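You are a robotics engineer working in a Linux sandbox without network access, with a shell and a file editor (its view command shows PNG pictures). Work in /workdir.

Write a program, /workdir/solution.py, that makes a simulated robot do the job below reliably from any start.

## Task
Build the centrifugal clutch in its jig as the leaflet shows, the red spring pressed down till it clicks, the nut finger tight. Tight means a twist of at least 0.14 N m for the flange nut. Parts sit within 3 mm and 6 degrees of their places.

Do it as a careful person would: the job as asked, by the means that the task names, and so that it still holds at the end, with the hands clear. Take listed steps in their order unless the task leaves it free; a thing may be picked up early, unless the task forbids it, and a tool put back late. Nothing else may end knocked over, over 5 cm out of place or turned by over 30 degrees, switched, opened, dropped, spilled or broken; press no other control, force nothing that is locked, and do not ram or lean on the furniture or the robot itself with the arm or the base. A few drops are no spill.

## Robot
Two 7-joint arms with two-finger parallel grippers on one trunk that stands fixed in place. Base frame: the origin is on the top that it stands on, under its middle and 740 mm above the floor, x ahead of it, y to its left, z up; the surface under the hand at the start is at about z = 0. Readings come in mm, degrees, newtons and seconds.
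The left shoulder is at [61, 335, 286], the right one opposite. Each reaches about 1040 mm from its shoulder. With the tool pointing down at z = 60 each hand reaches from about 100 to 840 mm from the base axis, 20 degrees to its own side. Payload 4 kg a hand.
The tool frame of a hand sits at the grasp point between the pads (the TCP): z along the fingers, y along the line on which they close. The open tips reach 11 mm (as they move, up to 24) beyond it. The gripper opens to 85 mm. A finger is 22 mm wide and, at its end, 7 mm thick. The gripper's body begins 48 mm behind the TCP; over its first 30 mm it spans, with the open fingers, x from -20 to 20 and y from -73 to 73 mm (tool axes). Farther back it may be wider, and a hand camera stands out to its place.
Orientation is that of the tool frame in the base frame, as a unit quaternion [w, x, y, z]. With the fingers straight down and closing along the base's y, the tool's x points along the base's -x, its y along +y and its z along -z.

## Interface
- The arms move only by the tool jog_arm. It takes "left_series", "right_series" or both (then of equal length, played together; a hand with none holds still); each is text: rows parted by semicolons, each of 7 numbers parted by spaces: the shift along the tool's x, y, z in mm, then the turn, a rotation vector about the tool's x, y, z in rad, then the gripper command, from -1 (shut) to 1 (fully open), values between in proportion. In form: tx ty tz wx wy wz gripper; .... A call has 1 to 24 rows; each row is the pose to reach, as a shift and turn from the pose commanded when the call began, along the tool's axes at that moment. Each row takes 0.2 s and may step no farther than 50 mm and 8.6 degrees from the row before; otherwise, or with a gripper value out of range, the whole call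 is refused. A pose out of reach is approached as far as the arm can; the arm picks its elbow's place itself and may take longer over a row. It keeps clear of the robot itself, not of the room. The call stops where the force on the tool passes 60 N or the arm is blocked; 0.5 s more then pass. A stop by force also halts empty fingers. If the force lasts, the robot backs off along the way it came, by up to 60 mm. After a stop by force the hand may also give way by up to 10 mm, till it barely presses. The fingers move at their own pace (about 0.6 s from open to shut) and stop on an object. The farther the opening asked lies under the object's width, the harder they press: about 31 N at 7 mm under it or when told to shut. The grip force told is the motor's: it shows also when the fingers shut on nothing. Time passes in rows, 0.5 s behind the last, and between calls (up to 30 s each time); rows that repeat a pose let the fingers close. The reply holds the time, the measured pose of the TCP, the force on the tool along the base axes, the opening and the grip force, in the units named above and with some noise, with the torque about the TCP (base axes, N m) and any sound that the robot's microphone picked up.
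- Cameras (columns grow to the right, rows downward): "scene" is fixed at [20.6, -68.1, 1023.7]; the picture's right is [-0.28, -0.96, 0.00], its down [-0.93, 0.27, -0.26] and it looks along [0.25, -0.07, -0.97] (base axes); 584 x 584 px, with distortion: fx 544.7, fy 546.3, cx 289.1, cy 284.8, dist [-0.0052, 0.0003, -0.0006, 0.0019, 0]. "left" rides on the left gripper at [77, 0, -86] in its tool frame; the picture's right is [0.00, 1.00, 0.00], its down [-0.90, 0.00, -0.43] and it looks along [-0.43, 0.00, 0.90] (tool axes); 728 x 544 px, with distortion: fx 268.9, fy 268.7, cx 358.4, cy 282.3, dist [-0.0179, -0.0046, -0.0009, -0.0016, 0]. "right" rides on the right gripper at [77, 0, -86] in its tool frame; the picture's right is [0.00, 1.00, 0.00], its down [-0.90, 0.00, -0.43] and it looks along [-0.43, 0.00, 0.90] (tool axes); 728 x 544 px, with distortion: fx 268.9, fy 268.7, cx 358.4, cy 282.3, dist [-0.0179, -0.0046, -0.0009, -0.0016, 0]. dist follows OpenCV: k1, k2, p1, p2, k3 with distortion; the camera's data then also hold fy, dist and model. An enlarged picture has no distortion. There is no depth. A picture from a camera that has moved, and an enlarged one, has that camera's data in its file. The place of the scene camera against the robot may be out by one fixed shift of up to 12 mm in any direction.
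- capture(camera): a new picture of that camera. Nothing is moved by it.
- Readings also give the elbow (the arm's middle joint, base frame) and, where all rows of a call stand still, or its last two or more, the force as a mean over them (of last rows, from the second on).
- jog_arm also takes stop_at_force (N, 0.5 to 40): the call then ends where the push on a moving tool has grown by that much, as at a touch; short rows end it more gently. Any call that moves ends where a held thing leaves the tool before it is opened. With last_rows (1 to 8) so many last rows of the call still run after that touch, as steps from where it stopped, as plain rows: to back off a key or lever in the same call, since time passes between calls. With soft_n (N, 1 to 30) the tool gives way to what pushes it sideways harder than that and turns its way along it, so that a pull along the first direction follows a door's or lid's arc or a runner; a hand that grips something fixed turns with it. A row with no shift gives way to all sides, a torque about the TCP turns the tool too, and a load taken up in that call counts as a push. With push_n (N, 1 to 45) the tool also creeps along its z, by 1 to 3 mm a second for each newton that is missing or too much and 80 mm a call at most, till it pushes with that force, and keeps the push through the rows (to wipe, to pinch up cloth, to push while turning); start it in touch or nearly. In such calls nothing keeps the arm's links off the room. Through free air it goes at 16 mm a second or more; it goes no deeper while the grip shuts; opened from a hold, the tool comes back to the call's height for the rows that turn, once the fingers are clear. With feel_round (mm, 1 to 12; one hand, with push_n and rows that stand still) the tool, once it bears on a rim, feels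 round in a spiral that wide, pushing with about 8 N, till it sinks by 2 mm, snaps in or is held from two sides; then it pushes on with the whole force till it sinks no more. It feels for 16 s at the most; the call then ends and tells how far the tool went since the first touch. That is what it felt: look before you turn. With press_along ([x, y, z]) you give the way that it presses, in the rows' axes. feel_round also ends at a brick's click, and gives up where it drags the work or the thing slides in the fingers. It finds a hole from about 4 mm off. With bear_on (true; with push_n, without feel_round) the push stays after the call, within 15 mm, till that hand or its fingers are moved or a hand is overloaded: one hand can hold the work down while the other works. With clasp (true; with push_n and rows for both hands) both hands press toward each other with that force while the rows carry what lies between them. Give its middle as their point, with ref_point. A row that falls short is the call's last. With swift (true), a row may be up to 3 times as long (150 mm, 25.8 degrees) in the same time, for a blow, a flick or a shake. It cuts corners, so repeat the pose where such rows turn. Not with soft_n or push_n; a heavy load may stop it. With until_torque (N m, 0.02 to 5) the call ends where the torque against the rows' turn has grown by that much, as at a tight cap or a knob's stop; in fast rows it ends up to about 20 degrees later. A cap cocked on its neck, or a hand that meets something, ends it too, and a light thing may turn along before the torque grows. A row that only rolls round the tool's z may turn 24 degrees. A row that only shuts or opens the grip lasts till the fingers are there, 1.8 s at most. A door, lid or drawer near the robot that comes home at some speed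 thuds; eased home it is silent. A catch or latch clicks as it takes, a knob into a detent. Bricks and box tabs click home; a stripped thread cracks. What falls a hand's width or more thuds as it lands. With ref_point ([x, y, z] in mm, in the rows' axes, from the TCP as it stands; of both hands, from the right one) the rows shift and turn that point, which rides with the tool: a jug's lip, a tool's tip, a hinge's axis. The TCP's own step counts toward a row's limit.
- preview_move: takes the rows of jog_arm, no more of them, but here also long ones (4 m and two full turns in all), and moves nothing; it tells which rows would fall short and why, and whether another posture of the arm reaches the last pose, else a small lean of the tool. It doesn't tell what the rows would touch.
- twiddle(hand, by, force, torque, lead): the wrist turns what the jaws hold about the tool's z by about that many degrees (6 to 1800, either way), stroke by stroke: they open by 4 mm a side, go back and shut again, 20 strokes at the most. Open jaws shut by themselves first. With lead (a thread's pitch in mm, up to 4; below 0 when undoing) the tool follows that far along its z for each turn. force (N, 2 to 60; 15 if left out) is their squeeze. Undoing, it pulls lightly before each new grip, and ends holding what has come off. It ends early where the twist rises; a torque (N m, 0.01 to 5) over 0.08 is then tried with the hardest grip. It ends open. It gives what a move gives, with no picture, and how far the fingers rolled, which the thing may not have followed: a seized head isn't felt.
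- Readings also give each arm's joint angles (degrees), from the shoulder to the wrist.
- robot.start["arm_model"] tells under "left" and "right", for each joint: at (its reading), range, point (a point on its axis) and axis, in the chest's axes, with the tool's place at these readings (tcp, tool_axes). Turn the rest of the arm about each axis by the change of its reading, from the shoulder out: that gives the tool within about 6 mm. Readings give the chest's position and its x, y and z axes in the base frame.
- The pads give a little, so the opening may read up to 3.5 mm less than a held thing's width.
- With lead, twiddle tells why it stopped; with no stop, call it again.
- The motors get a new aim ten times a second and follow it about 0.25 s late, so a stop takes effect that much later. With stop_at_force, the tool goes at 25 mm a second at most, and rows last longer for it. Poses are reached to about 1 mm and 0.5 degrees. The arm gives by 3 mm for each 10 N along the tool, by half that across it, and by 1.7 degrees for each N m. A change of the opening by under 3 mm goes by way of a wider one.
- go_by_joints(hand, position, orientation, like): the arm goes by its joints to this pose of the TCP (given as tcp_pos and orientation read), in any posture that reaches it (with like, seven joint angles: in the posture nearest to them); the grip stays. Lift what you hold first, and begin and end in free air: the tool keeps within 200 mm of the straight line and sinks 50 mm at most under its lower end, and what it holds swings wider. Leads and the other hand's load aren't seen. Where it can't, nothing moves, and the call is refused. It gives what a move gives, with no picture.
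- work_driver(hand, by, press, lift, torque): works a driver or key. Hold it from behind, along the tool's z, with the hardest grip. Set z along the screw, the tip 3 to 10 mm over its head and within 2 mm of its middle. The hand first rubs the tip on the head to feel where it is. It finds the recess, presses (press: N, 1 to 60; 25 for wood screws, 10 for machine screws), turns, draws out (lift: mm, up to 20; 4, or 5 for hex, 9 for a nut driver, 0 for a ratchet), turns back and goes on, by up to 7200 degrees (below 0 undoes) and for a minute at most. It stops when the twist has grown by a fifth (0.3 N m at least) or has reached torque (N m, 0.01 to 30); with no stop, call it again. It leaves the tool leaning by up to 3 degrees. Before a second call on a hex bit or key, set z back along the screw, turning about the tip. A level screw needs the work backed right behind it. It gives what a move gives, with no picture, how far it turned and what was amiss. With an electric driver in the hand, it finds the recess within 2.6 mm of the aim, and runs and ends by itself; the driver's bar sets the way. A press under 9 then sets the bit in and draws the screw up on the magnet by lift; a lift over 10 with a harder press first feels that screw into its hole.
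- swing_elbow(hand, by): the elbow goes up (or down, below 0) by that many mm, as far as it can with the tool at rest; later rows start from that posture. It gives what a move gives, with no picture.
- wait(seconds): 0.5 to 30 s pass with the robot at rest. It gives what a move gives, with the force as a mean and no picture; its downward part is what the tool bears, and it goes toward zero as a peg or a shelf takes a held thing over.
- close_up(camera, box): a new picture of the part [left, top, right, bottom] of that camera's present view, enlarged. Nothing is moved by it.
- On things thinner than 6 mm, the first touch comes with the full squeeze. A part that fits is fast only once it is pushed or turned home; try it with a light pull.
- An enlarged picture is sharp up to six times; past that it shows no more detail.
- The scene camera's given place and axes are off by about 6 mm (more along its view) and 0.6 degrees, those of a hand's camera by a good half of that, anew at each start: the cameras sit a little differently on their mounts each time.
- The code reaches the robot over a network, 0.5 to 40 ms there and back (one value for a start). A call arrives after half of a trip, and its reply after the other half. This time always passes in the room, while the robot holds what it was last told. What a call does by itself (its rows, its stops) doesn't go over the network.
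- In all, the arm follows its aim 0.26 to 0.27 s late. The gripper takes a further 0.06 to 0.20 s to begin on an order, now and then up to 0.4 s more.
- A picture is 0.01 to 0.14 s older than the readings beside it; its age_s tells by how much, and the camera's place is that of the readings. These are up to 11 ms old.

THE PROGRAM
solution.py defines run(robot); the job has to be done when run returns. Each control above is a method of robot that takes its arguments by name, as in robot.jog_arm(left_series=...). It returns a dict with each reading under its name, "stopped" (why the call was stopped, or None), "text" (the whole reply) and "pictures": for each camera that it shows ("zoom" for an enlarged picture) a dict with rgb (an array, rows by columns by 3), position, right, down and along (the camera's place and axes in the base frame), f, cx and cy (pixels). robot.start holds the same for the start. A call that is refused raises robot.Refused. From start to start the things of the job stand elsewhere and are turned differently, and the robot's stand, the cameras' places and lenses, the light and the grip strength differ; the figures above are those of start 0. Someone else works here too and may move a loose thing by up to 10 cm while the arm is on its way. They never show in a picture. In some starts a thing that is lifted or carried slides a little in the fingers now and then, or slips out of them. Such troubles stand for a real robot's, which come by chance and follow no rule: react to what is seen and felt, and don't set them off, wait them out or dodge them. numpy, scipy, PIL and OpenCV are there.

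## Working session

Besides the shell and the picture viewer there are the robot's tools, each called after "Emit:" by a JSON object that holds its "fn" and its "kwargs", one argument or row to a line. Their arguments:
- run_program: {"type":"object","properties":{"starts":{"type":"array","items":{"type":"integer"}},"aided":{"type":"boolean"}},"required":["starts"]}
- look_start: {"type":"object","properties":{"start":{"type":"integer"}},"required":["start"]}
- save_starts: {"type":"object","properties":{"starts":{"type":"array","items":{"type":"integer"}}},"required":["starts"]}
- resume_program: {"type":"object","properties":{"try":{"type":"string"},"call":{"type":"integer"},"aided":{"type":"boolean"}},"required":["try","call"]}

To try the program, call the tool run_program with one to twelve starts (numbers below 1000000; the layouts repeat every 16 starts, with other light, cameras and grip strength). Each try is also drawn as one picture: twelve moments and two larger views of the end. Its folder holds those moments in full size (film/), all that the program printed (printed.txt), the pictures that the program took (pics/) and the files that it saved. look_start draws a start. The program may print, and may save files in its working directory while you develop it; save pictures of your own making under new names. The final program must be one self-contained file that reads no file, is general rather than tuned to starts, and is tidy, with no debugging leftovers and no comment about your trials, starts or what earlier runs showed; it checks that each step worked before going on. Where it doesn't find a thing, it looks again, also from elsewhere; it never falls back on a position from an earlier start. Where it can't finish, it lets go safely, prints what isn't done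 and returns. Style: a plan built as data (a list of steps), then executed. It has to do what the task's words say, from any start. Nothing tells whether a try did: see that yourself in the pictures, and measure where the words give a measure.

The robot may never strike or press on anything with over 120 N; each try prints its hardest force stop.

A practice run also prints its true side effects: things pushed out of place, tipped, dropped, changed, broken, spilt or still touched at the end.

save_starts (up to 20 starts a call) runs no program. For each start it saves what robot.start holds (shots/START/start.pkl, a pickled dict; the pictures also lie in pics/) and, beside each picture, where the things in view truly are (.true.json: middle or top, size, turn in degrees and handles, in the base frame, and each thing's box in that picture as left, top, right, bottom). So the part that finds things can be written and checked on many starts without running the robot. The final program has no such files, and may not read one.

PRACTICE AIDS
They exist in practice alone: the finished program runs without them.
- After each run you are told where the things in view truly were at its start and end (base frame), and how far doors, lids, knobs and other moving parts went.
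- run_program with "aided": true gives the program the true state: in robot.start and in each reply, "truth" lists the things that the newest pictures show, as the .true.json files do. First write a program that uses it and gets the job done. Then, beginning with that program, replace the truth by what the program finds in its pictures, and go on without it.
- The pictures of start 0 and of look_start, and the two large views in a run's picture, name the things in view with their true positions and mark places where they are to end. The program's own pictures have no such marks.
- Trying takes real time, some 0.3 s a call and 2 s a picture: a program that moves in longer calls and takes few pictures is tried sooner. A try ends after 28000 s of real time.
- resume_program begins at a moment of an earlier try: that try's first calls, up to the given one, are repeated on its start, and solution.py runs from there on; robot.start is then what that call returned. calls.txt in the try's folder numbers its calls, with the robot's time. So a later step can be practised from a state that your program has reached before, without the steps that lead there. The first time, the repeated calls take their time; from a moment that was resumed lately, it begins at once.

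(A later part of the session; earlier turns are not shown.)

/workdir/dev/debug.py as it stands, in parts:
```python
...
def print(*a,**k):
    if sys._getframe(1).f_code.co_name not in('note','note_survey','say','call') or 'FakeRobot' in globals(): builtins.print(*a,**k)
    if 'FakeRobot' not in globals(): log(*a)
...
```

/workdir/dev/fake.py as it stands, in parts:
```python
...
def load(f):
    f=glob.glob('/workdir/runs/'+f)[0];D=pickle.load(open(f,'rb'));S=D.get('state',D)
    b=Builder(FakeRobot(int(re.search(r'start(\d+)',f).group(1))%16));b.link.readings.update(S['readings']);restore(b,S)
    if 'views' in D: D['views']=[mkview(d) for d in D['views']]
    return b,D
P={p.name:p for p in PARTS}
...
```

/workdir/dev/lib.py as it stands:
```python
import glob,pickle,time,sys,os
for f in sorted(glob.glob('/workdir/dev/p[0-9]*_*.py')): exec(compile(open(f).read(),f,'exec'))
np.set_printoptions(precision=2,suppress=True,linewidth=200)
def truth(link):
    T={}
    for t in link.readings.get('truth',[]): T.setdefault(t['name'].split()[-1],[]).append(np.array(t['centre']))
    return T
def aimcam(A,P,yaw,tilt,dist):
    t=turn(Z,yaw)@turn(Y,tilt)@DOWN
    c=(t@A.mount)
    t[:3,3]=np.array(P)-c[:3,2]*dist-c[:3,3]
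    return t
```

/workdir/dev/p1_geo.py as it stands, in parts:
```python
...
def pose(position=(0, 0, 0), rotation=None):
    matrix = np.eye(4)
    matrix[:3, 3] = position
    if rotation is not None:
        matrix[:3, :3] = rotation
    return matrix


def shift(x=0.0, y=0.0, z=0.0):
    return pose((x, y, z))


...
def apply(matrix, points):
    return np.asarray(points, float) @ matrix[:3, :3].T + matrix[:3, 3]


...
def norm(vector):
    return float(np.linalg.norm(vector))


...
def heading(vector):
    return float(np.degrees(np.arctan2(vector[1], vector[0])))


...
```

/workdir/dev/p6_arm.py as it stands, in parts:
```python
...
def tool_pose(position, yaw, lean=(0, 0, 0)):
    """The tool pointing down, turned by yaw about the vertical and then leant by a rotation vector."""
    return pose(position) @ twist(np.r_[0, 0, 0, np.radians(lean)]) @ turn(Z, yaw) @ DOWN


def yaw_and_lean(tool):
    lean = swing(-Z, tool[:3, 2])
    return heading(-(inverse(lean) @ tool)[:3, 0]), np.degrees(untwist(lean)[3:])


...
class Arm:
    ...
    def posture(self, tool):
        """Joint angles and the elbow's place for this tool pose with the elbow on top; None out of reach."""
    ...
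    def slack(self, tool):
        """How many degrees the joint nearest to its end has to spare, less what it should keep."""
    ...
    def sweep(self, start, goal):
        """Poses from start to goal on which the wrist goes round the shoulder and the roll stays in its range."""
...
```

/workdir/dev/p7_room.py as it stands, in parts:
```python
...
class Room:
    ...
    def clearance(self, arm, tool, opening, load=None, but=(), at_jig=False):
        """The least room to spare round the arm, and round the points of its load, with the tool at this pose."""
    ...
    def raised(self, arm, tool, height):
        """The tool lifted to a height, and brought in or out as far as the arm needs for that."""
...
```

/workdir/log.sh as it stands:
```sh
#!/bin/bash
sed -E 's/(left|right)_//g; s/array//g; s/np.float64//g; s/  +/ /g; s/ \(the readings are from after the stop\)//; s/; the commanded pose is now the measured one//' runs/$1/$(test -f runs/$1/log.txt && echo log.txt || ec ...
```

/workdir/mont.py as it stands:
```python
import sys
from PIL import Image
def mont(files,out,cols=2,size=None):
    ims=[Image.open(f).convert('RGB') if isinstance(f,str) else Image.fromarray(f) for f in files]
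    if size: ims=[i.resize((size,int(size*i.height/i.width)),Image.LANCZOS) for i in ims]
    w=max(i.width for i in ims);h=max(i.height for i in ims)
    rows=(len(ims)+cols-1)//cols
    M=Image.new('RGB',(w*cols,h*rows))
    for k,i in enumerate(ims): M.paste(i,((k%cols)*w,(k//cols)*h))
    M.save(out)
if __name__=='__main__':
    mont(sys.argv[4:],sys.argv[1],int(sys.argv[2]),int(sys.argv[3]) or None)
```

```bash
cd /workdir; for s in 18 29 22 23 24; do echo "--- $s"; ./log.sh 014_start$s 230 | grep -E -m1 -B8 -A3 "out of the way|no clear way"; done; grep -h "would fall" runs/014_start*/log.txt | sed -E 's/[0-9.]+/N/g' | cut -c1-150 | sort | uniq -c | sort -rn | head
```

```text
--- 18
 seen 0 0.77 [ 0.03 0.2 -0.08] 0.3 -0.5 c132
 9 c132 t1647 seated shoe 0.7749793622554577 at [250. 6.9 60.9] tilt 0.3
Done: second shoe.
== third shoe c132
 10 c142 t1699 inspect shoe {'shoe': 0.76} at [116.9 136.4 14.4] tilt 32.0
 11 c147 t1725 before shoe right jig=False open=71.9 (4.9689952920415354, ([-3.73, 7.82, 0. ])) 0.86 at [117. 136.2 14.5] tilt 32.2
 descent False 0.45 False [0.2, 0.9, -0.5] [ 0.63 0.78 -0.45] c151
 closed 58.1 57.9 34.7 [1.0, -0.2, 0.4] c152
third shoe: there is no clear way for the shoe.
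Laying the shoe down: there is no clear way for the shoe.
 12 c162 t1833 survey 1: spacer 0.92 [ 338 -219 18]; washer 0.90 [ 211 -228 27]; cover 0.81 [219 228 16]; spring 0.71 [322 225 16]; shoe 0.50 [120 137 7]; drum 0.47 [ 109 -161 20]; bush 0.45 [137 81 23]; nut 0.37 [ 453 -110 6]; sh
 13 c170 t1896 inspect shoe {'shoe': 0.74} at [118.4 139.1 15.1] tilt 34.8
--- 29
 19 c214 t1817 held spring at [321.4 49.6 127. ] tilt 0.1
 !! heard: snap c221
 down True -0.3 [0.3, 0.1, -1.1] [-0.36 0.18 0. -0.17 -0.02 -0.04] c221
 seen 0 0.55 [-0.15 0.05 0.52] 1.7 0.1 c229
 20 c229 t1854 seated spring 0.5457082381049428 at [320.1 50. 66.1] tilt 1.7
Done: red spring.
== cover c229
 21 c235 t1869 inspect cover {'cover': 0.65} at [276.8 270. 24.1] tilt 0.3
cover: the left arm can't get out of the way.
 22 c238 t1887 survey 1: washer 0.88 [ 261 -180 16]; bush 0.83 [ 438 -162 23]; nut 0.69 [152 -63 6]; washer 0.68 [410 104 15]; drum 0.68 [ 211 -280 24]; cover 0.61 [278 270 17]
 23 c244 t1908 inspect cover {'cover': 0.64} at [277. 270. 24.2] tilt 0.4
cover: the left arm can't get out of the way.
--- 22
 in hand [0.55 0.55] across 0.2 tipped 0.4 spin 0.0 slid False [ 0.04 -0.18 0.12] [-0.11 -0.16 0.4 ] 40.0 c355
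 35 c355 t2356 held drum at [319. -50.9 145.4] tilt 0.2
 down False -1.26 [0.5, 0.6, 0.9] [-1.05 0.15 -0. -0.15 -0.09 0.09] c366
 seen 0 0.58 [-1.1 0.34 -0.88] 0.3 -0.1 c374
 36 c374 t2418 seated drum 0.5823205094057481 at [319.1 -50.1 74.4] tilt 0.3
Done: drum.
== washer c374
 37 c382 t2443 inspect washer {'washer': 0.77} at [ 259.9 -280.2 23.7] tilt 0.2
washer: the right arm can't get out of the way.
 38 c385 t2466 survey 1: washer 0.78 [ 261 -280 16]; nut 0.56 [ 228 -115 20]; spacer 0.32 [202 -50 26]; washer 0.25 [204 -64 27]
 39 c392 t2488 inspect washer {'washer': 0.78} at [ 260.1 -280. 24.6] tilt 0.8
washer: the right arm can't get out of the way.
--- 23
 seen 0 0.6 [-0.59 0.39 -0.28] 0.2 -1.2 c406
 39 c406 t2553 seated drum 0.6017437024429069 at [319.4 -99.5 75.1] tilt 0.2
Done: drum.
== washer c406
 40 c412 t2570 inspect washer {'washer': 0.74} at [ 260.2 -330.2 24.6] tilt 0.7
 41 c419 t2591 before washer left jig=True open=40 (113.40035779245413, ([-11.01, -4.77, 0. ])) 0.80 at [ 260. -330.2 24.4] tilt 0.1
 descent False 0.51 False [-0.3, -0.5, 0.6] [-1.12 0.55 -0.51] c423
 closed 24.1 26 22.9 [0.8, 1.1, 0.0] c424
washer: there is no clear way for the washer.
 42 c438 t2649 survey 1: nut 0.77 [ 209 -301 19]; spacer 0.36 [430 164 26]; spacer 0.26 [192 -57 26]; spacer 0.23 [ 201 -107 26]
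 43 c444 t2727 inspect spacer {'shoe': 0.38, 'washer': 0.3, 'spacer': 0.4} at [ 186.6 -104.1 40.3] tilt 85.2
 44 c464 t2797 survey 6: nut 0.80 [ 209 -301 20]; washer 0.41 [ 259 -323 27]
--- 24
 in hand [0.58 0.61] across 0.2 tipped 1.6 spin -0.5 slid False [0.29 0.09 0.03] [-1.52 0.02 2.39] 22.6 c297
 27 c297 t2203 held spacer at [271. -51.7 128.6] tilt 0.5
 down True 0.22 [0.1, -0.7, -0.3] [ 0.02 0.19 -0.01 -0.02 0.12 -0.04] c303
 seen 0 0.7 [-0.46 0.45 0.2 ] 4.8 0.7 c311
 28 c311 t2244 seated spacer 0.6986239704181278 at [269.7 -49.3 75.6] tilt 4.8
Done: spacer.
== bush c311
 29 c320 t2277 inspect bush {'bush': 0.83} at [ 195.9 -327.9 23.2] tilt 0.1
bush: the right arm can't get out of the way.
 30 c323 t2294 survey 1: washer 0.94 [ 209 -279 27]; bush 0.93 [ 195 -328 23]; nut 0.91 [ 202 -400 6]; drum 0.84 [ 394 -147 36]; washer 0.27 [153 -58 27]; shoe 0.22 [229 153 29]; spacer 0.20 [180 275 12]
 31 c329 t2317 inspect bush {'bush': 0.8} at [ 195.9 -328.1 22.9] tilt 0.1
 32 c336 t2341 before bush left jig=True open=31 (121.1703550576802, ([ 0., -0., 0.])) 0.76 at [ 195.7 -327.9 22.5] tilt 0.3
      2    !! left hand would fall short: row N, N, N (row N: the arm would meet the robot's body; short by N mm and N degrees; no clear posture reaches the l
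      1    !! left hand would fall short: row N, N, N, N (row N: the arm would meet the robot's body; short by N mm and N degrees; no clear posture reaches th
```

```bash
cd /workdir && cat > /tmp/h.py <<'EOF'
exec(open('/workdir/dev/fake.py').read())
def diag(r,arm,start,goal,load=None):
    print(' start',start[:3,3],np.round(yaw_and_lean(start)[1]),arm.posture(start)[0].round(),'slack',round(arm.slack(start),1),'room',round(r.clearance(arm,start,arm.grip,load),1))
    for z in (100,190,330):
        stops=[start,r.raised(arm,start,z),r.raised(arm,goal,z),goal]
        path=[t for a,b in zip(stops,stops[1:]) if norm(a-b)>1e-6 for t in arm.sweep(a,b)]
        print('  ',z,'slack',[round(arm.slack(t)) for t in path][:24]);print('      room',[round(r.clearance(arm,t,arm.grip,load)) for t in path][:24])
for f,k in (('014_start29/n021*pkl',0),('014_start22/n037*pkl',1),('014_start24/n029*pkl',1)):
    b,D=load(f);arm=b.arms[k];print(f);diag(b.room,arm,arm.pose,arm.home)
for f,k in (('014_start18/n011*pkl',1),('014_start23/n041*pkl',0),('014_start24/n032*pkl',0)):
    b,D=load(f);arm=b.arms[k];part=P[D['part']];print(f)
    b.room.things=[t for t in b.room.things if norm(t.middle-apply(D['where'],part.shape.middle))>15]
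    start=shift(z=28)@arm.pose@shift(z=10);arm.grip=part.pinches[0].width-10
    goal=tool_pose(apply(b.room.jig,(0,0,120)),heading(b.room.jig[:3,3]-arm.shoulder)+180)
    diag(b.room,arm,start,goal)
EOF
python3 /tmp/h.py
```

```text
014_start29/n021*pkl
 start [276.  272.  122.4] [ 4. -1.  0.] [ 21.   9.   0. 141.   8.  31.  87.] slack 1.1 room 74.0
   100 slack [5, 8, 12, 16, 20, 24, 28, 32, 36, 32]
      room [55, 38, 25, 15, 8, 3, 1, 1, 3, 6]
   190 slack [3, 6, 9, 12, 16, 19, 23, 26, 30, 33, 35, 32]
      room [47, 23, 3, -3, -7, -10, -10, -10, -7, -4, 1, 6]
   330 slack [4, 8, 12, 16, 20, 25, 29, 31, 33, 33, 33, 33, 32, 32]
      room [39, 10, -14, -33, -48, -58, -66, -58, -48, -38, -27, -16, -4, 6]
014_start22/n037*pkl
 start [ 258.3 -276.5  110.8] [-2.  3.  0.] [ 16.  11.   0. 142.   2.  31.  17.] slack 0.5 room 84.8
   100 slack [4, 7, 10, 14, 17, 21, 25, 29, 33, 35, 32]
      room [71, 53, 38, 26, 17, 10, 5, 3, 2, 3, 6]
   190 slack [3, 6, 9, 12, 15, 17, 20, 23, 26, 29, 32, 35, 34, 32]
      room [59, 30, 5, 0, -4, -7, -8, -9, -8, -7, -5, -2, 2, 6]
   330 slack [3, 6, 10, 13, 17, 21, 25, 29, 29, 30, 30, 30, 31, 31, 31, 31, 31, 31, 32]
      room [58, 28, 2, -19, -35, -48, -58, -65, -60, -54, -48, -41, -35, -28, -21, -14, -7, -1, 6]
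014_start24/n029*pkl
 start [ 204.  -287.   158.6] [-14.   2.   0.] [ 37.   0.   0. 142.  13.  49.  35.] slack 0.2 room 16.1
   100 slack [4, 8, 12, 16, 20, 24, 28, 32, 35, 32]
      room [5, -4, -11, -14, -16, -15, -12, -7, -1, 6]
   190 slack [2, 4, 8, 12, 16, 20, 24, 28, 33, 35, 32]
      room [1, -13, -19, -24, -26, -25, -22, -17, -10, -3, 6]
   330 slack [4, 8, 12, 16, 21, 23, 25, 27, 29, 31, 32, 32, 32, 32]
      room [-10, -31, -48, -60, -70, -76, -73, -66, -58, -46, -34, -20, -7, 6]
014_start18/n011*pkl
 start [117.57 137.25  84.31] [-4.  8.  0.] [ 79.  40.   0.  94.  -9.  52. 112.] slack 43.2 room 12.3
   100 slack [44, 48, 46, 45, 44, 43, 41, 40, 39, 38, 37, 36, 35, 33, 32, 31, 30]
      room [12, 19, 26, 32, 39, 46, 53, 58, 43, 29, 18, 17, 7, 0, -6, 2, 12]
   190 slack [44, 44, 40, 42, 41, 40, 47, 48, 49, 47, 46, 45, 44, 42, 41, 40, 39, 37, 36, 35, 33, 30]
      room [11, 11, 12, 13, 21, 28, 35, 42, 50, 56, 63, 70, 76, 67, 59, 55, 54, 54, 54, 56, 29, 12]
   330 slack [44, 45, 40, 43, 40, 36, 31, 27, 22, 23, 23, 24, 25, 25, 26, 27, 27, 28, 29, 29, 30, 31, 31, 32]
      room [11, 11, 12, 13, 15, 17, 18, 17, 17, 23, 29, 36, 42, 49, 55, 62, 65, 65, 65, 65, 64, 64, 62, 61]
014_start23/n041*pkl
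 start [ 257.32 -323.67   94.33] [-11.  -5.   0.] [74. 53.  0. 64.  2. 51. -8.] slack 45.7 room 33.3
   100 slack [45, 49, 53, 55, 51, 48, 45, 42, 39]
      room [30, 40, 51, 64, 57, 31, 16, 0, -4]
   190 slack [44, 43, 41, 38, 42, 46, 49, 49, 49, 49, 47, 44, 41, 39]
      room [19, 7, -6, -24, -10, 5, 25, 47, 72, 59, 51, 51, 23, -4]
   330 slack [44, 42, 39, 36, 32, 27, 21, 14, 20, 25, 26, 26, 26, 26, 26, 26, 31, 36, 40, 45, 44, 41, 39]
      room [16, 3, -19, -38, -50, -50, -46, -40, -23, -7, 14, 38, 63, 90, 102, 110, 110, 110, 107, 79, 51, 23, -4]
014_start24/n032*pkl
 start [ 195.86 -328.32   95.7 ] [-0.  0.  0.] [ 78.  61.   0.  44.  -0.  74. -19.] slack 26.3 room 22.8
   100 slack [26, 35, 42, 49, 52, 50, 44, 39, 47, 43, 38]
      room [23, 27, 33, 40, 48, 56, 55, 30, 18, 1, -5]
   190 slack [24, 22, 19, 15, 26, 34, 38, 41, 44, 46, 44, 39, 47, 43, 40, 38]
      room [19, 6, -4, -10, 4, 18, 33, 48, 58, 69, 76, 59, 51, 51, 23, -5]
   330 slack [27, 27, 27, 26, 25, 22, 19, 15, 11, 15, 19, 22, 24, 26, 28, 30, 31, 36, 39, 45, 46, 43, 40, 38]
      room [20, 14, 11, 7, -2, -5, -2, 7, 1, 26, 39, 48, 58, 70, 82, 80, 75, 77, 81, 85, 79, 51, 23, -5]
```

```bash
cd /workdir && for s in 25 30; do echo "--- $s"; ./log.sh 014_start$s 190 | grep -A42 "== washer" | grep -v -E "survey" | cut -c1-190; done
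```

```text
--- 25
== washer c395
 43 c401 t2787 inspect washer {'washer': 0.8, 'spacer': 0.31} at [ 210.3 -329.9 24.8] tilt 0.5
 44 c408 t2808 before washer left jig=True open=40 (116.14418464064555, ([ 0., -0., 0.])) 0.76 at [ 210.4 -330.1 24.5] tilt 0.2
 descent False 0.17 False [0.4, 0.3, -0.8] [-0.4 -0.68 -0.17] c412
 closed 24.4 26 36.2 [0.1, 0.2, 0.0] c413
washer: there is no clear way for the washer.
 in hand [0.73 0.76] across 0.2 tipped 1.8 spin -0.6 slid False [-0.18 0.06 -0.01] [-0.96 0.06 1.14] 24.4 c420
 45 c420 t2845 held washer at [ 300.8 -220.9 40. ] tilt 0.3
 46 c435 t2880 inspect washer {'washer': 0.73} at [ 300.6 -220.3 15.5] tilt 0.6
 47 c438 t2888 before washer right jig=True open=40 (-68.47892562943836, ([ 0., -0., 0.])) 0.79 at [ 300.2 -220.4 15.5] tilt 0.1
 descent True -0.83 True [0.5, 0.0, 0.3] [-0.13 0.05 0.83] c444
 closed 25.1 26 35.6 [-0.6, 1.1, 7.0] c445
 !! heard: thud c449
 !! jog_arm stopped in row 6 (right hand): the held thing left the tool c449
washer: the right arm was stopped on its way: stopped in row 6 (right hand): the held thing left the tool.
 49 c460 t2938 inspect washer {'washer': 0.79} at [ 369.4 -239. 15.4] tilt 0.3
 50 c463 t2946 before washer right jig=True open=40 (-49.27239821876914, ([ 0., -0., 0.])) 0.78 at [ 369. -239. 15.4] tilt 0.0
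 descent True -0.58 True [-0.8, 0.0, 0.9] [-0.24 0.1 0.58] c465
 closed 23.9 26 35.5 [0.3, 0.7, 5.3] c466
 in hand [0.75 0.76] across 0.2 tipped 0.5 spin 0.4 slid False [-0.25 -0.1 0. ] [-0.4 -0.1 0.21] 23.9 c471
 51 c471 t2973 held washer at [ 270.7 -101.3 125.2] tilt 0.3
 down True 0.31 [-0.5, -0.1, -0.3] [-0.04 0.38 -0. 0.28 -0.1 -0.09] c475
 seen 0 0.81 [0.38 0.31 0.55] 0.5 -0.0 c483
 52 c483 t2999 seated washer 0.8088972678225448 at [ 270.6 -100.2 98.9] tilt 0.5
Done: washer.
== flange nut c483
 53 c489 t3016 inspect nut {'nut': 0.73} at [ 245.5 -391. 21. ] tilt 0.4
 54 c492 t3027 before nut right jig=False open=31 (164.42146556153938, ([2.69, 9.63, 0. ])) 0.82 at [ 245.5 -391.1 20.5] tilt 0.2
 descent False 0.15 False [0.6, 0.9, -0.4] [-0. 0.36 -0.15] c494
 closed 17.0 17 33.0 [-0.9, 0.8, 1.1] c495
 in hand [0.69 0.73] across 0.1 tipped 1.1 spin -0.1 slid False [ 0.07 -0.01 0.03] [-1.78 0.06 2.47] 17.0 c500
 55 c500 t3047 held nut at [ 279.8 -220.8 44.7] tilt 0.1
 56 c510 t3072 inspect nut {'nut': 0.71} at [ 280.1 -219.8 20. ] tilt 0.4
 57 c516 t3085 before nut left jig=True open=31 (90.26825291626244, ([ 0., -0., 0.])) 0.78 at [ 280. -219.8 19.9] tilt 0.3
 descent False -0.41 False [-0.4, 0.0, -0.2] [-0.33 0.04 0.41] c519
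 closed 17.3 17 36.4 [0.1, 0.4, -0.1] c520
 in hand [0.68 0.73] across 0.1 tipped 1.5 spin 0.2 slid False [0.08 0.09 0.02] [-1.45 0.1 2.1 ] 17.3 c525
 58 c525 t3104 held nut at [ 269.1 -101.1 128.5] tilt 0.2
 down True 7.6 [-0.2, 0.0, 1.3] [ 0.12 -0.36 -0. -0.33 -0.11 -0.03] c527
 twiddle mean force: [-0.05, -0.1, -0.01] | wrist_torque: [0.03, -0.03, 0.0] | grip_width: 25.9 | mean force: [-0.08, 0.31, 0.11] | wrist_torque: [0.02, 0.01, -0.02] | grip_width: 85.2 | fin
 twiddle mean force: [-0.02, 0.18, 0.15] | wrist_torque: [-0.02, 0.0, 0.0] | grip_width: 25.9 | mean force: [-0.18, 0.01, -0.14] | wrist_torque: [0.02, 0.01, -0.02] | grip_width: 85.2 | fing
 !! twiddle the twist at the wrist rose to the torque asked for c530
--- 30
== washer c398
 40 c404 t2612 inspect washer {'washer': 0.76} at [ 210.2 -330. 24.7] tilt 0.6
 41 c411 t2634 before washer left jig=True open=40 (108.37825102690422, ([ 0., -0., 0.])) 0.78 at [ 210.2 -330.4 24.4] tilt 0.4
 descent False -0.01 False [-1.3, 0.5, -0.1] [ 0.03 -0.14 0.01] c416
 closed 24.3 26 39.1 [-0.3, -0.1, 0.2] c417
washer: there is no clear way for the washer.
 in hand [0.69 0.72] across 0.2 tipped 0.6 spin -0.4 slid False [ 0.2 -0.07 0.04] [-0.73 -0.04 1.36] 23.9 c425
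 42 c425 t2674 held washer at [222. 19.3 42.4] tilt 0.0
 43 c439 t2700 inspect washer {'washer': 0.78} at [220.2 21.3 15.4] tilt 0.7
 44 c442 t2706 before washer left jig=True open=40 (74.79461422118952, ([ 0., -0., 0.])) 0.79 at [220.3 21.2 15.2] tilt 0.2
 descent True -0.38 True [-0.8, 0.4, 0.7] [0.54 0.18 0.38] c446
 closed 24.0 26 38.4 [-0.7, -1.3, 5.7] c447
 in hand [0.73 0.74] across 0.2 tipped 0.2 spin 0.9 slid False [ 0.13 -0.09 0.03] [-0.42 -0.07 0.84] 24.0 c452
 45 c452 t2732 held washer at [ 271.1 -100.4 125. ] tilt 0.3
 !! jog_arm stopped in row 2 (left hand): the held thing left the tool c453
washer: the left arm was stopped: stopped in row 2 (left hand): the held thing left the tool.
 seen 0 0.37 [0.8 4.16 3.84] 20.0 -0.8 c464
 46 c464 t2756 seated washer 0.55 at None tilt None
 48 c473 t2781 inspect washer {'washer': 0.21} at [223.9 -90.7 38.4] tilt 74.1
 49 c479 t2804 onjig washer 0.6882676241534378 at [236.2 -94.9 83.6] tilt 2.9
 50 c482 t2817 before washer right jig=True open=40 (-26.218142088146895, ([-1.19, 2.66, 0. ])) 0.82 at [235.8 -94.5 83.7] tilt 2.5
 descent False 0.77 False [-1.1, 1.0, 2.1] [ 0.36 0.9 -0.77] c486
 closed 16.4 26 1.9 [-1.0, 2.0, 8.8] c487
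washer: the washer is not in the fingers.
 52 c498 t2877 onjig washer 0.3127453990282364 at [262. -98.8 81.8] tilt 67.2
 54 c527 t2975 inspect washer {'washer': 0.29} at [ 96.8 -344.2 -8.7] tilt 61.4
 55 c537 t3013 inspect washer {'washer': 0.33} at [ 150.4 -114.7 6.7] tilt 77.2
 56 c548 t3042 inspect washer {'washer': 0.26} at [ 407.1 -417.7 1.1] tilt 85.8
 57 c554 t3060 onjig washer 0.6645195280775094 at [234.5 -98.3 83.3] tilt 2.0
 58 c557 t3068 before washer right jig=True open=40 (-94.3460485265363, ([-0.3 , 2.02, 0. ])) 0.75 at [234.5 -98. 83.1] tilt 1.8
 descent True 21.16 False [-2.0, -0.1, 0.5] [ -0.15 -0.08 -21.16] c563
washer: the fingers met something beside the washer.
 60 c574 t3115 onjig washer 0.3747571089981943 at [ 269.2 -100.4 94.7] tilt 8.5
 62 c605 t3196 inspect washer {'washer': 0.28} at [ 133. -310.8 28. ] tilt 85.0
 63 c612 t3215 inspect washer {'washer': 0.43} at [128.6 -75.6 6.4] tilt 86.3
 64 c618 t3232 inspect washer {'washer': 0.44} at [ 152.3 -111.3 7.7] tilt 89.5
 65 c627 t3253 inspect washer {'washer': 0.28} at [ 412.8 -424.8 2.4] tilt 70.2
 66 c633 t3266 inspect washer {'washer': 0.21} at [ 142.3 -120.8 12.7] tilt 14.6
```

```bash
cd /workdir && for s in 17 26; do echo "--- $s"; ./log.sh 014_start$s 190 | grep -B6 -A7 -E "not in the fingers" | cut -c1-190; done; ./log.sh 014_start17 250 | grep -A24 "== flange" | sed -E 's/mean force.*grip_width: [0-9.]+ //' | cut -c1-200; for s in 19 25; do ./log.sh 014_start$s 190 | grep -A20 "== red spring" | tail -15; done
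```

```text
--- 17
Done: red spring.
== cover c265
 24 c271 t2135 inspect cover {'cover': 0.74} at [227.2 170.3 24. ] tilt 1.0
 25 c278 t2163 before cover right jig=True open=69 (-90.18727457101143, ([ 0., -0., 0.])) 0.72 at [227.1 170.4 23.7] tilt 0.2
 descent False 0.46 False [-0.4, 0.2, 0.3] [-0.47 -0.58 -0.46] c284
 closed 54.0 55 22.9 [-0.5, -0.2, -0.2] c285
cover: the cover is not in the fingers.
 26 c295 t2215 survey 1: washer 0.92 [ 209 -277 27]; spacer 0.90 [159 115 18]; bush 0.85 [ 311 -318 23]; cover 0.73 [219 177 17]; nut 0.67 [ 428 -215 6]; drum 0.41 [ 96 -127 23]; spacer 0.41
 27 c301 t2237 inspect cover {'cover': 0.7} at [217.6 175.8 24.3] tilt 1.2
 28 c308 t2264 before cover right jig=True open=69 (-150.57206556939875, ([ 0., -0., 0.])) 0.73 at [218.2 175.9 23.7] tilt 0.4
 descent False -0.52 False [-0.1, -0.8, 0.6] [ 1.29 -0.83 0.52] c310
 closed 53.9 55 21.9 [-0.6, -0.1, 0.2] c311
 in hand [0.69 0.75] across 0.2 tipped 1.1 spin -0.2 slid False [-0.1 0.12 -0.1 ] [ 0.31 0.14 -0.65] 53.9 c316
 29 c316 t2292 held cover at [265. -44.6 124.4] tilt 0.5
--- 26
 !! jog_arm stopped in row 2 (left hand): it sank and bears again, or is held from two sides c194
 round 13.73 c194
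 in hand [0.36 0.77] across 1.4 tipped 10.7 spin 11.1 slid True [0.14 0.02 0.01] [-1.88 0.19 0.2 ] 56.7 c199
 20 c199 t1983 held shoe at [471.7 24.5 132.1] tilt 10.5
 jig [-0.06 0.12 -0. -0. 0. 0.32] 0.64 c200
 down True 6.64 [0.2, -0.5, 0.5] [-0.64 0.23 0.1 0.1 0.3 -0.31] c208
third shoe: the shoe is not in the fingers.
 seen 0 0.83 [ 0.18 0.22 -0.7 ] 0.3 0.0 c217
 21 c217 t2095 seated shoe 0.8274357808414439 at [470.5 25. 60.7] tilt 0.3
Done: third shoe.
== red spring c217
 22 c224 t2112 inspect spring {'spring': 0.63} at [230.2 74.9 25.6] tilt 0.8
 23 c227 t2119 before spring left jig=True open=60.4 (10.55463503684978, ([ 0., -0., 0.])) 0.75 at [230.3 75.1 25.3] tilt 0.1
 descent False 0.31 False [-0.1, 0.1, 0.2] [-0.42 -0.66 -0.31] c229
--
Done: red spring.
== cover c246
 26 c252 t2188 inspect cover {'cover': 0.75} at [229.9 -23. 24.8] tilt 0.3
 27 c255 t2193 before cover left jig=True open=69 (59.78462388468217, ([ 0., -0., 0.])) 0.69 at [229.7 -23.3 24.5] tilt 0.2
 descent False 0.68 False [0.5, 0.2, -1.2] [ 0.02 0.28 -0.68] c260
 closed 53.9 55 34.1 [-0.5, -0.5, 0.5] c261
cover: the cover is not in the fingers.
 28 c268 t2231 survey 1: drum 0.83 [593 52 36]; nut 0.75 [766 63 20]; washer 0.65 [678 -40 27]; cover 0.56 [230 -22 17]; spacer 0.52 [ 426 -152 4]; bush 0.40 [749 -83 22]
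 29 c274 t2253 inspect cover {'cover': 0.71} at [230.5 -23. 24.6] tilt 0.3
 30 c277 t2261 before cover left jig=True open=69 (119.14545285041669, ([ 0., -0., 0.])) 0.67 at [230.7 -23.4 24.4] tilt 0.2
 descent False -0.28 False [-0.2, 0.3, -0.5] [-0.37 -0.46 0.28] c282
 closed 53.9 55 34.3 [-0.8, -0.4, -0.9] c283
 in hand [0.74 0.74] across 0.3 tipped 0.3 spin 0.0 slid False [ 0.23 -0.11 0.05] [ 0.1 -0.12 0.23] 53.9 c288
 31 c288 t2294 held cover at [449.6 26.8 125.8] tilt 0.5
== flange nut c489
 50 c497 t2936 inspect nut {'nut': 0.76} at [ 427.2 -216. 20.5] tilt 0.1
 51 c500 t2942 before nut right jig=True open=31 (-89.10522610037117, ([ 0., -0., 0.])) 0.76 at [ 427.1 -215.5 20.2] tilt 0.2
 descent False 0.66 False [0.6, 0.4, -0.7] [ 0.49 -0.43 -0.66] c506
 closed 17.2 17 26.6 [0.3, 0.3, -0.9] c507
 in hand [0.65 0.73] across 0.3 tipped 1.6 spin 0.4 slid False [0.5 0.19 0.05] [-1.5 0.13 2.5 ] 17.2 c512
 52 c512 t2966 held nut at [268.9 -49.8 126.5] tilt 0.1
 down True 8.51 [-0.2, 0.6, 1.4] [ 0.72 0.47 -0. -0.14 -0.1 -0.27] c518
 twiddle | fingers rolled: 970.0 | strokes: 6 c519
 twiddle | fingers rolled: 890.0 | strokes: 6 c520
 !! twiddle the twist at the wrist rose to the torque asked for c521
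 twiddle | fingers rolled: 244.0 | strokes: 4 | stopped: the twist at th
 !! twiddle the twist at the wrist rose to the torque asked for c522
 twiddle | fingers rolled: 2.0 | strokes: 2 | stopped: the twist at the wr
 seen 0 0.73 [0.81 0.15 2.35] 0.7 27.0 c530
 seen 0 0.73 [0.81 0.15 2.36] 0.7 27.3 c530
 seen 0 0.73 [0.81 0.14 2.35] 0.6 27.7 c530
 53 c530 t3405 seated nut 0.7314142607637194 at [270. -50. 107.] tilt 0.6
flange nut: it isn't home yet.
 !! twiddle the twist at the wrist rose to the torque asked for c537
 twiddle | fingers rolled: 31.0 | strokes: 2 | stopped: the twist at the wri
 !! twiddle the twist at the wrist rose to the torque asked for c538
 twiddle | fingers rolled: 1.0 | strokes: 2 | stopped: the twist at the wri
 seen 0 0.75 [0.95 0.44 1.59] 0.1 25.9 c546
 seen 0 0.75 [0.95 0.45 1.61] 0.1 26.2 c546
 16 c175 t1684 held spring at [450.7 20.3 125.7] tilt 0.3
 !! heard: snap c181
 down True -0.18 [-1.6, -2.1, 1.9] [-0.25 -0.5 -0.01 0. 0.1 -0.12] c181
 !! heard: pop c182
 seen 0 0.62 [0.5 0.75 0.09] 1.3 -0.0 c189
 17 c189 t1717 seated spring 0.619459220492704 at [451.1 20.8 65.6] tilt 1.3
red spring: it isn't home yet.
 !! heard: snap c196
 press 10 [450. 22.4 91.1] c196
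 seen 0 0.58 [-0.13 0.07 0.2 ] 1.0 -0.0 c203
 18 c203 t1756 seated spring 0.5834368391389708 at [450.4 20.2 65.7] tilt 1.0
Done: red spring.
== cover c203
 19 c209 t1771 inspect cover {'cover': 0.77} at [229.8 -22.9 24.4] tilt 0.5
 20 c212 t1780 before cover right jig=True open=69 (-59.87838091607255, ([ 0., -0., 0.])) 0.75 at [229.5 -23.1 24.4] tilt 0.3
 24 c235 t2219 held spring at [ 270.8 -100.6 125.5] tilt 0.3
 down False -0.25 [0.2, 1.0, 4.4] [ 0.21 0.24 0. -0.03 0. -0.32] c239
 press 10 [ 268.2 -103.2 84.7] c240
 press 22 [ 268.3 -103.3 84.6] c241
 press 36 [ 268.5 -103.6 84.5] c242
 seen 0 0.59 [ 0.49 -0.92 -0.09] 0.9 0.1 c253
 25 c253 t2304 seated spring 0.5927699753491835 at [ 270.7 -100.8 65.4] tilt 0.9
red spring: it isn't home yet.
 !! heard: snap c259
 seen 0 0.56 [ 0.28 -0.71 -0.07] 0.8 0.0 c269
 26 c269 t2352 seated spring 0.5634110519358257 at [ 270.5 -100.6 65.4] tilt 0.8
Done: red spring.
== cover c269
 27 c275 t2367 inspect cover {'cover': 0.76} at [227. 120.2 24.6] tilt 0.3
 28 c278 t2373 before cover right jig=True open=69 (-90.27447795863176, ([ 0., -0., 0.])) 0.71 at [226.7 120.3 24.4] tilt 0.2
```

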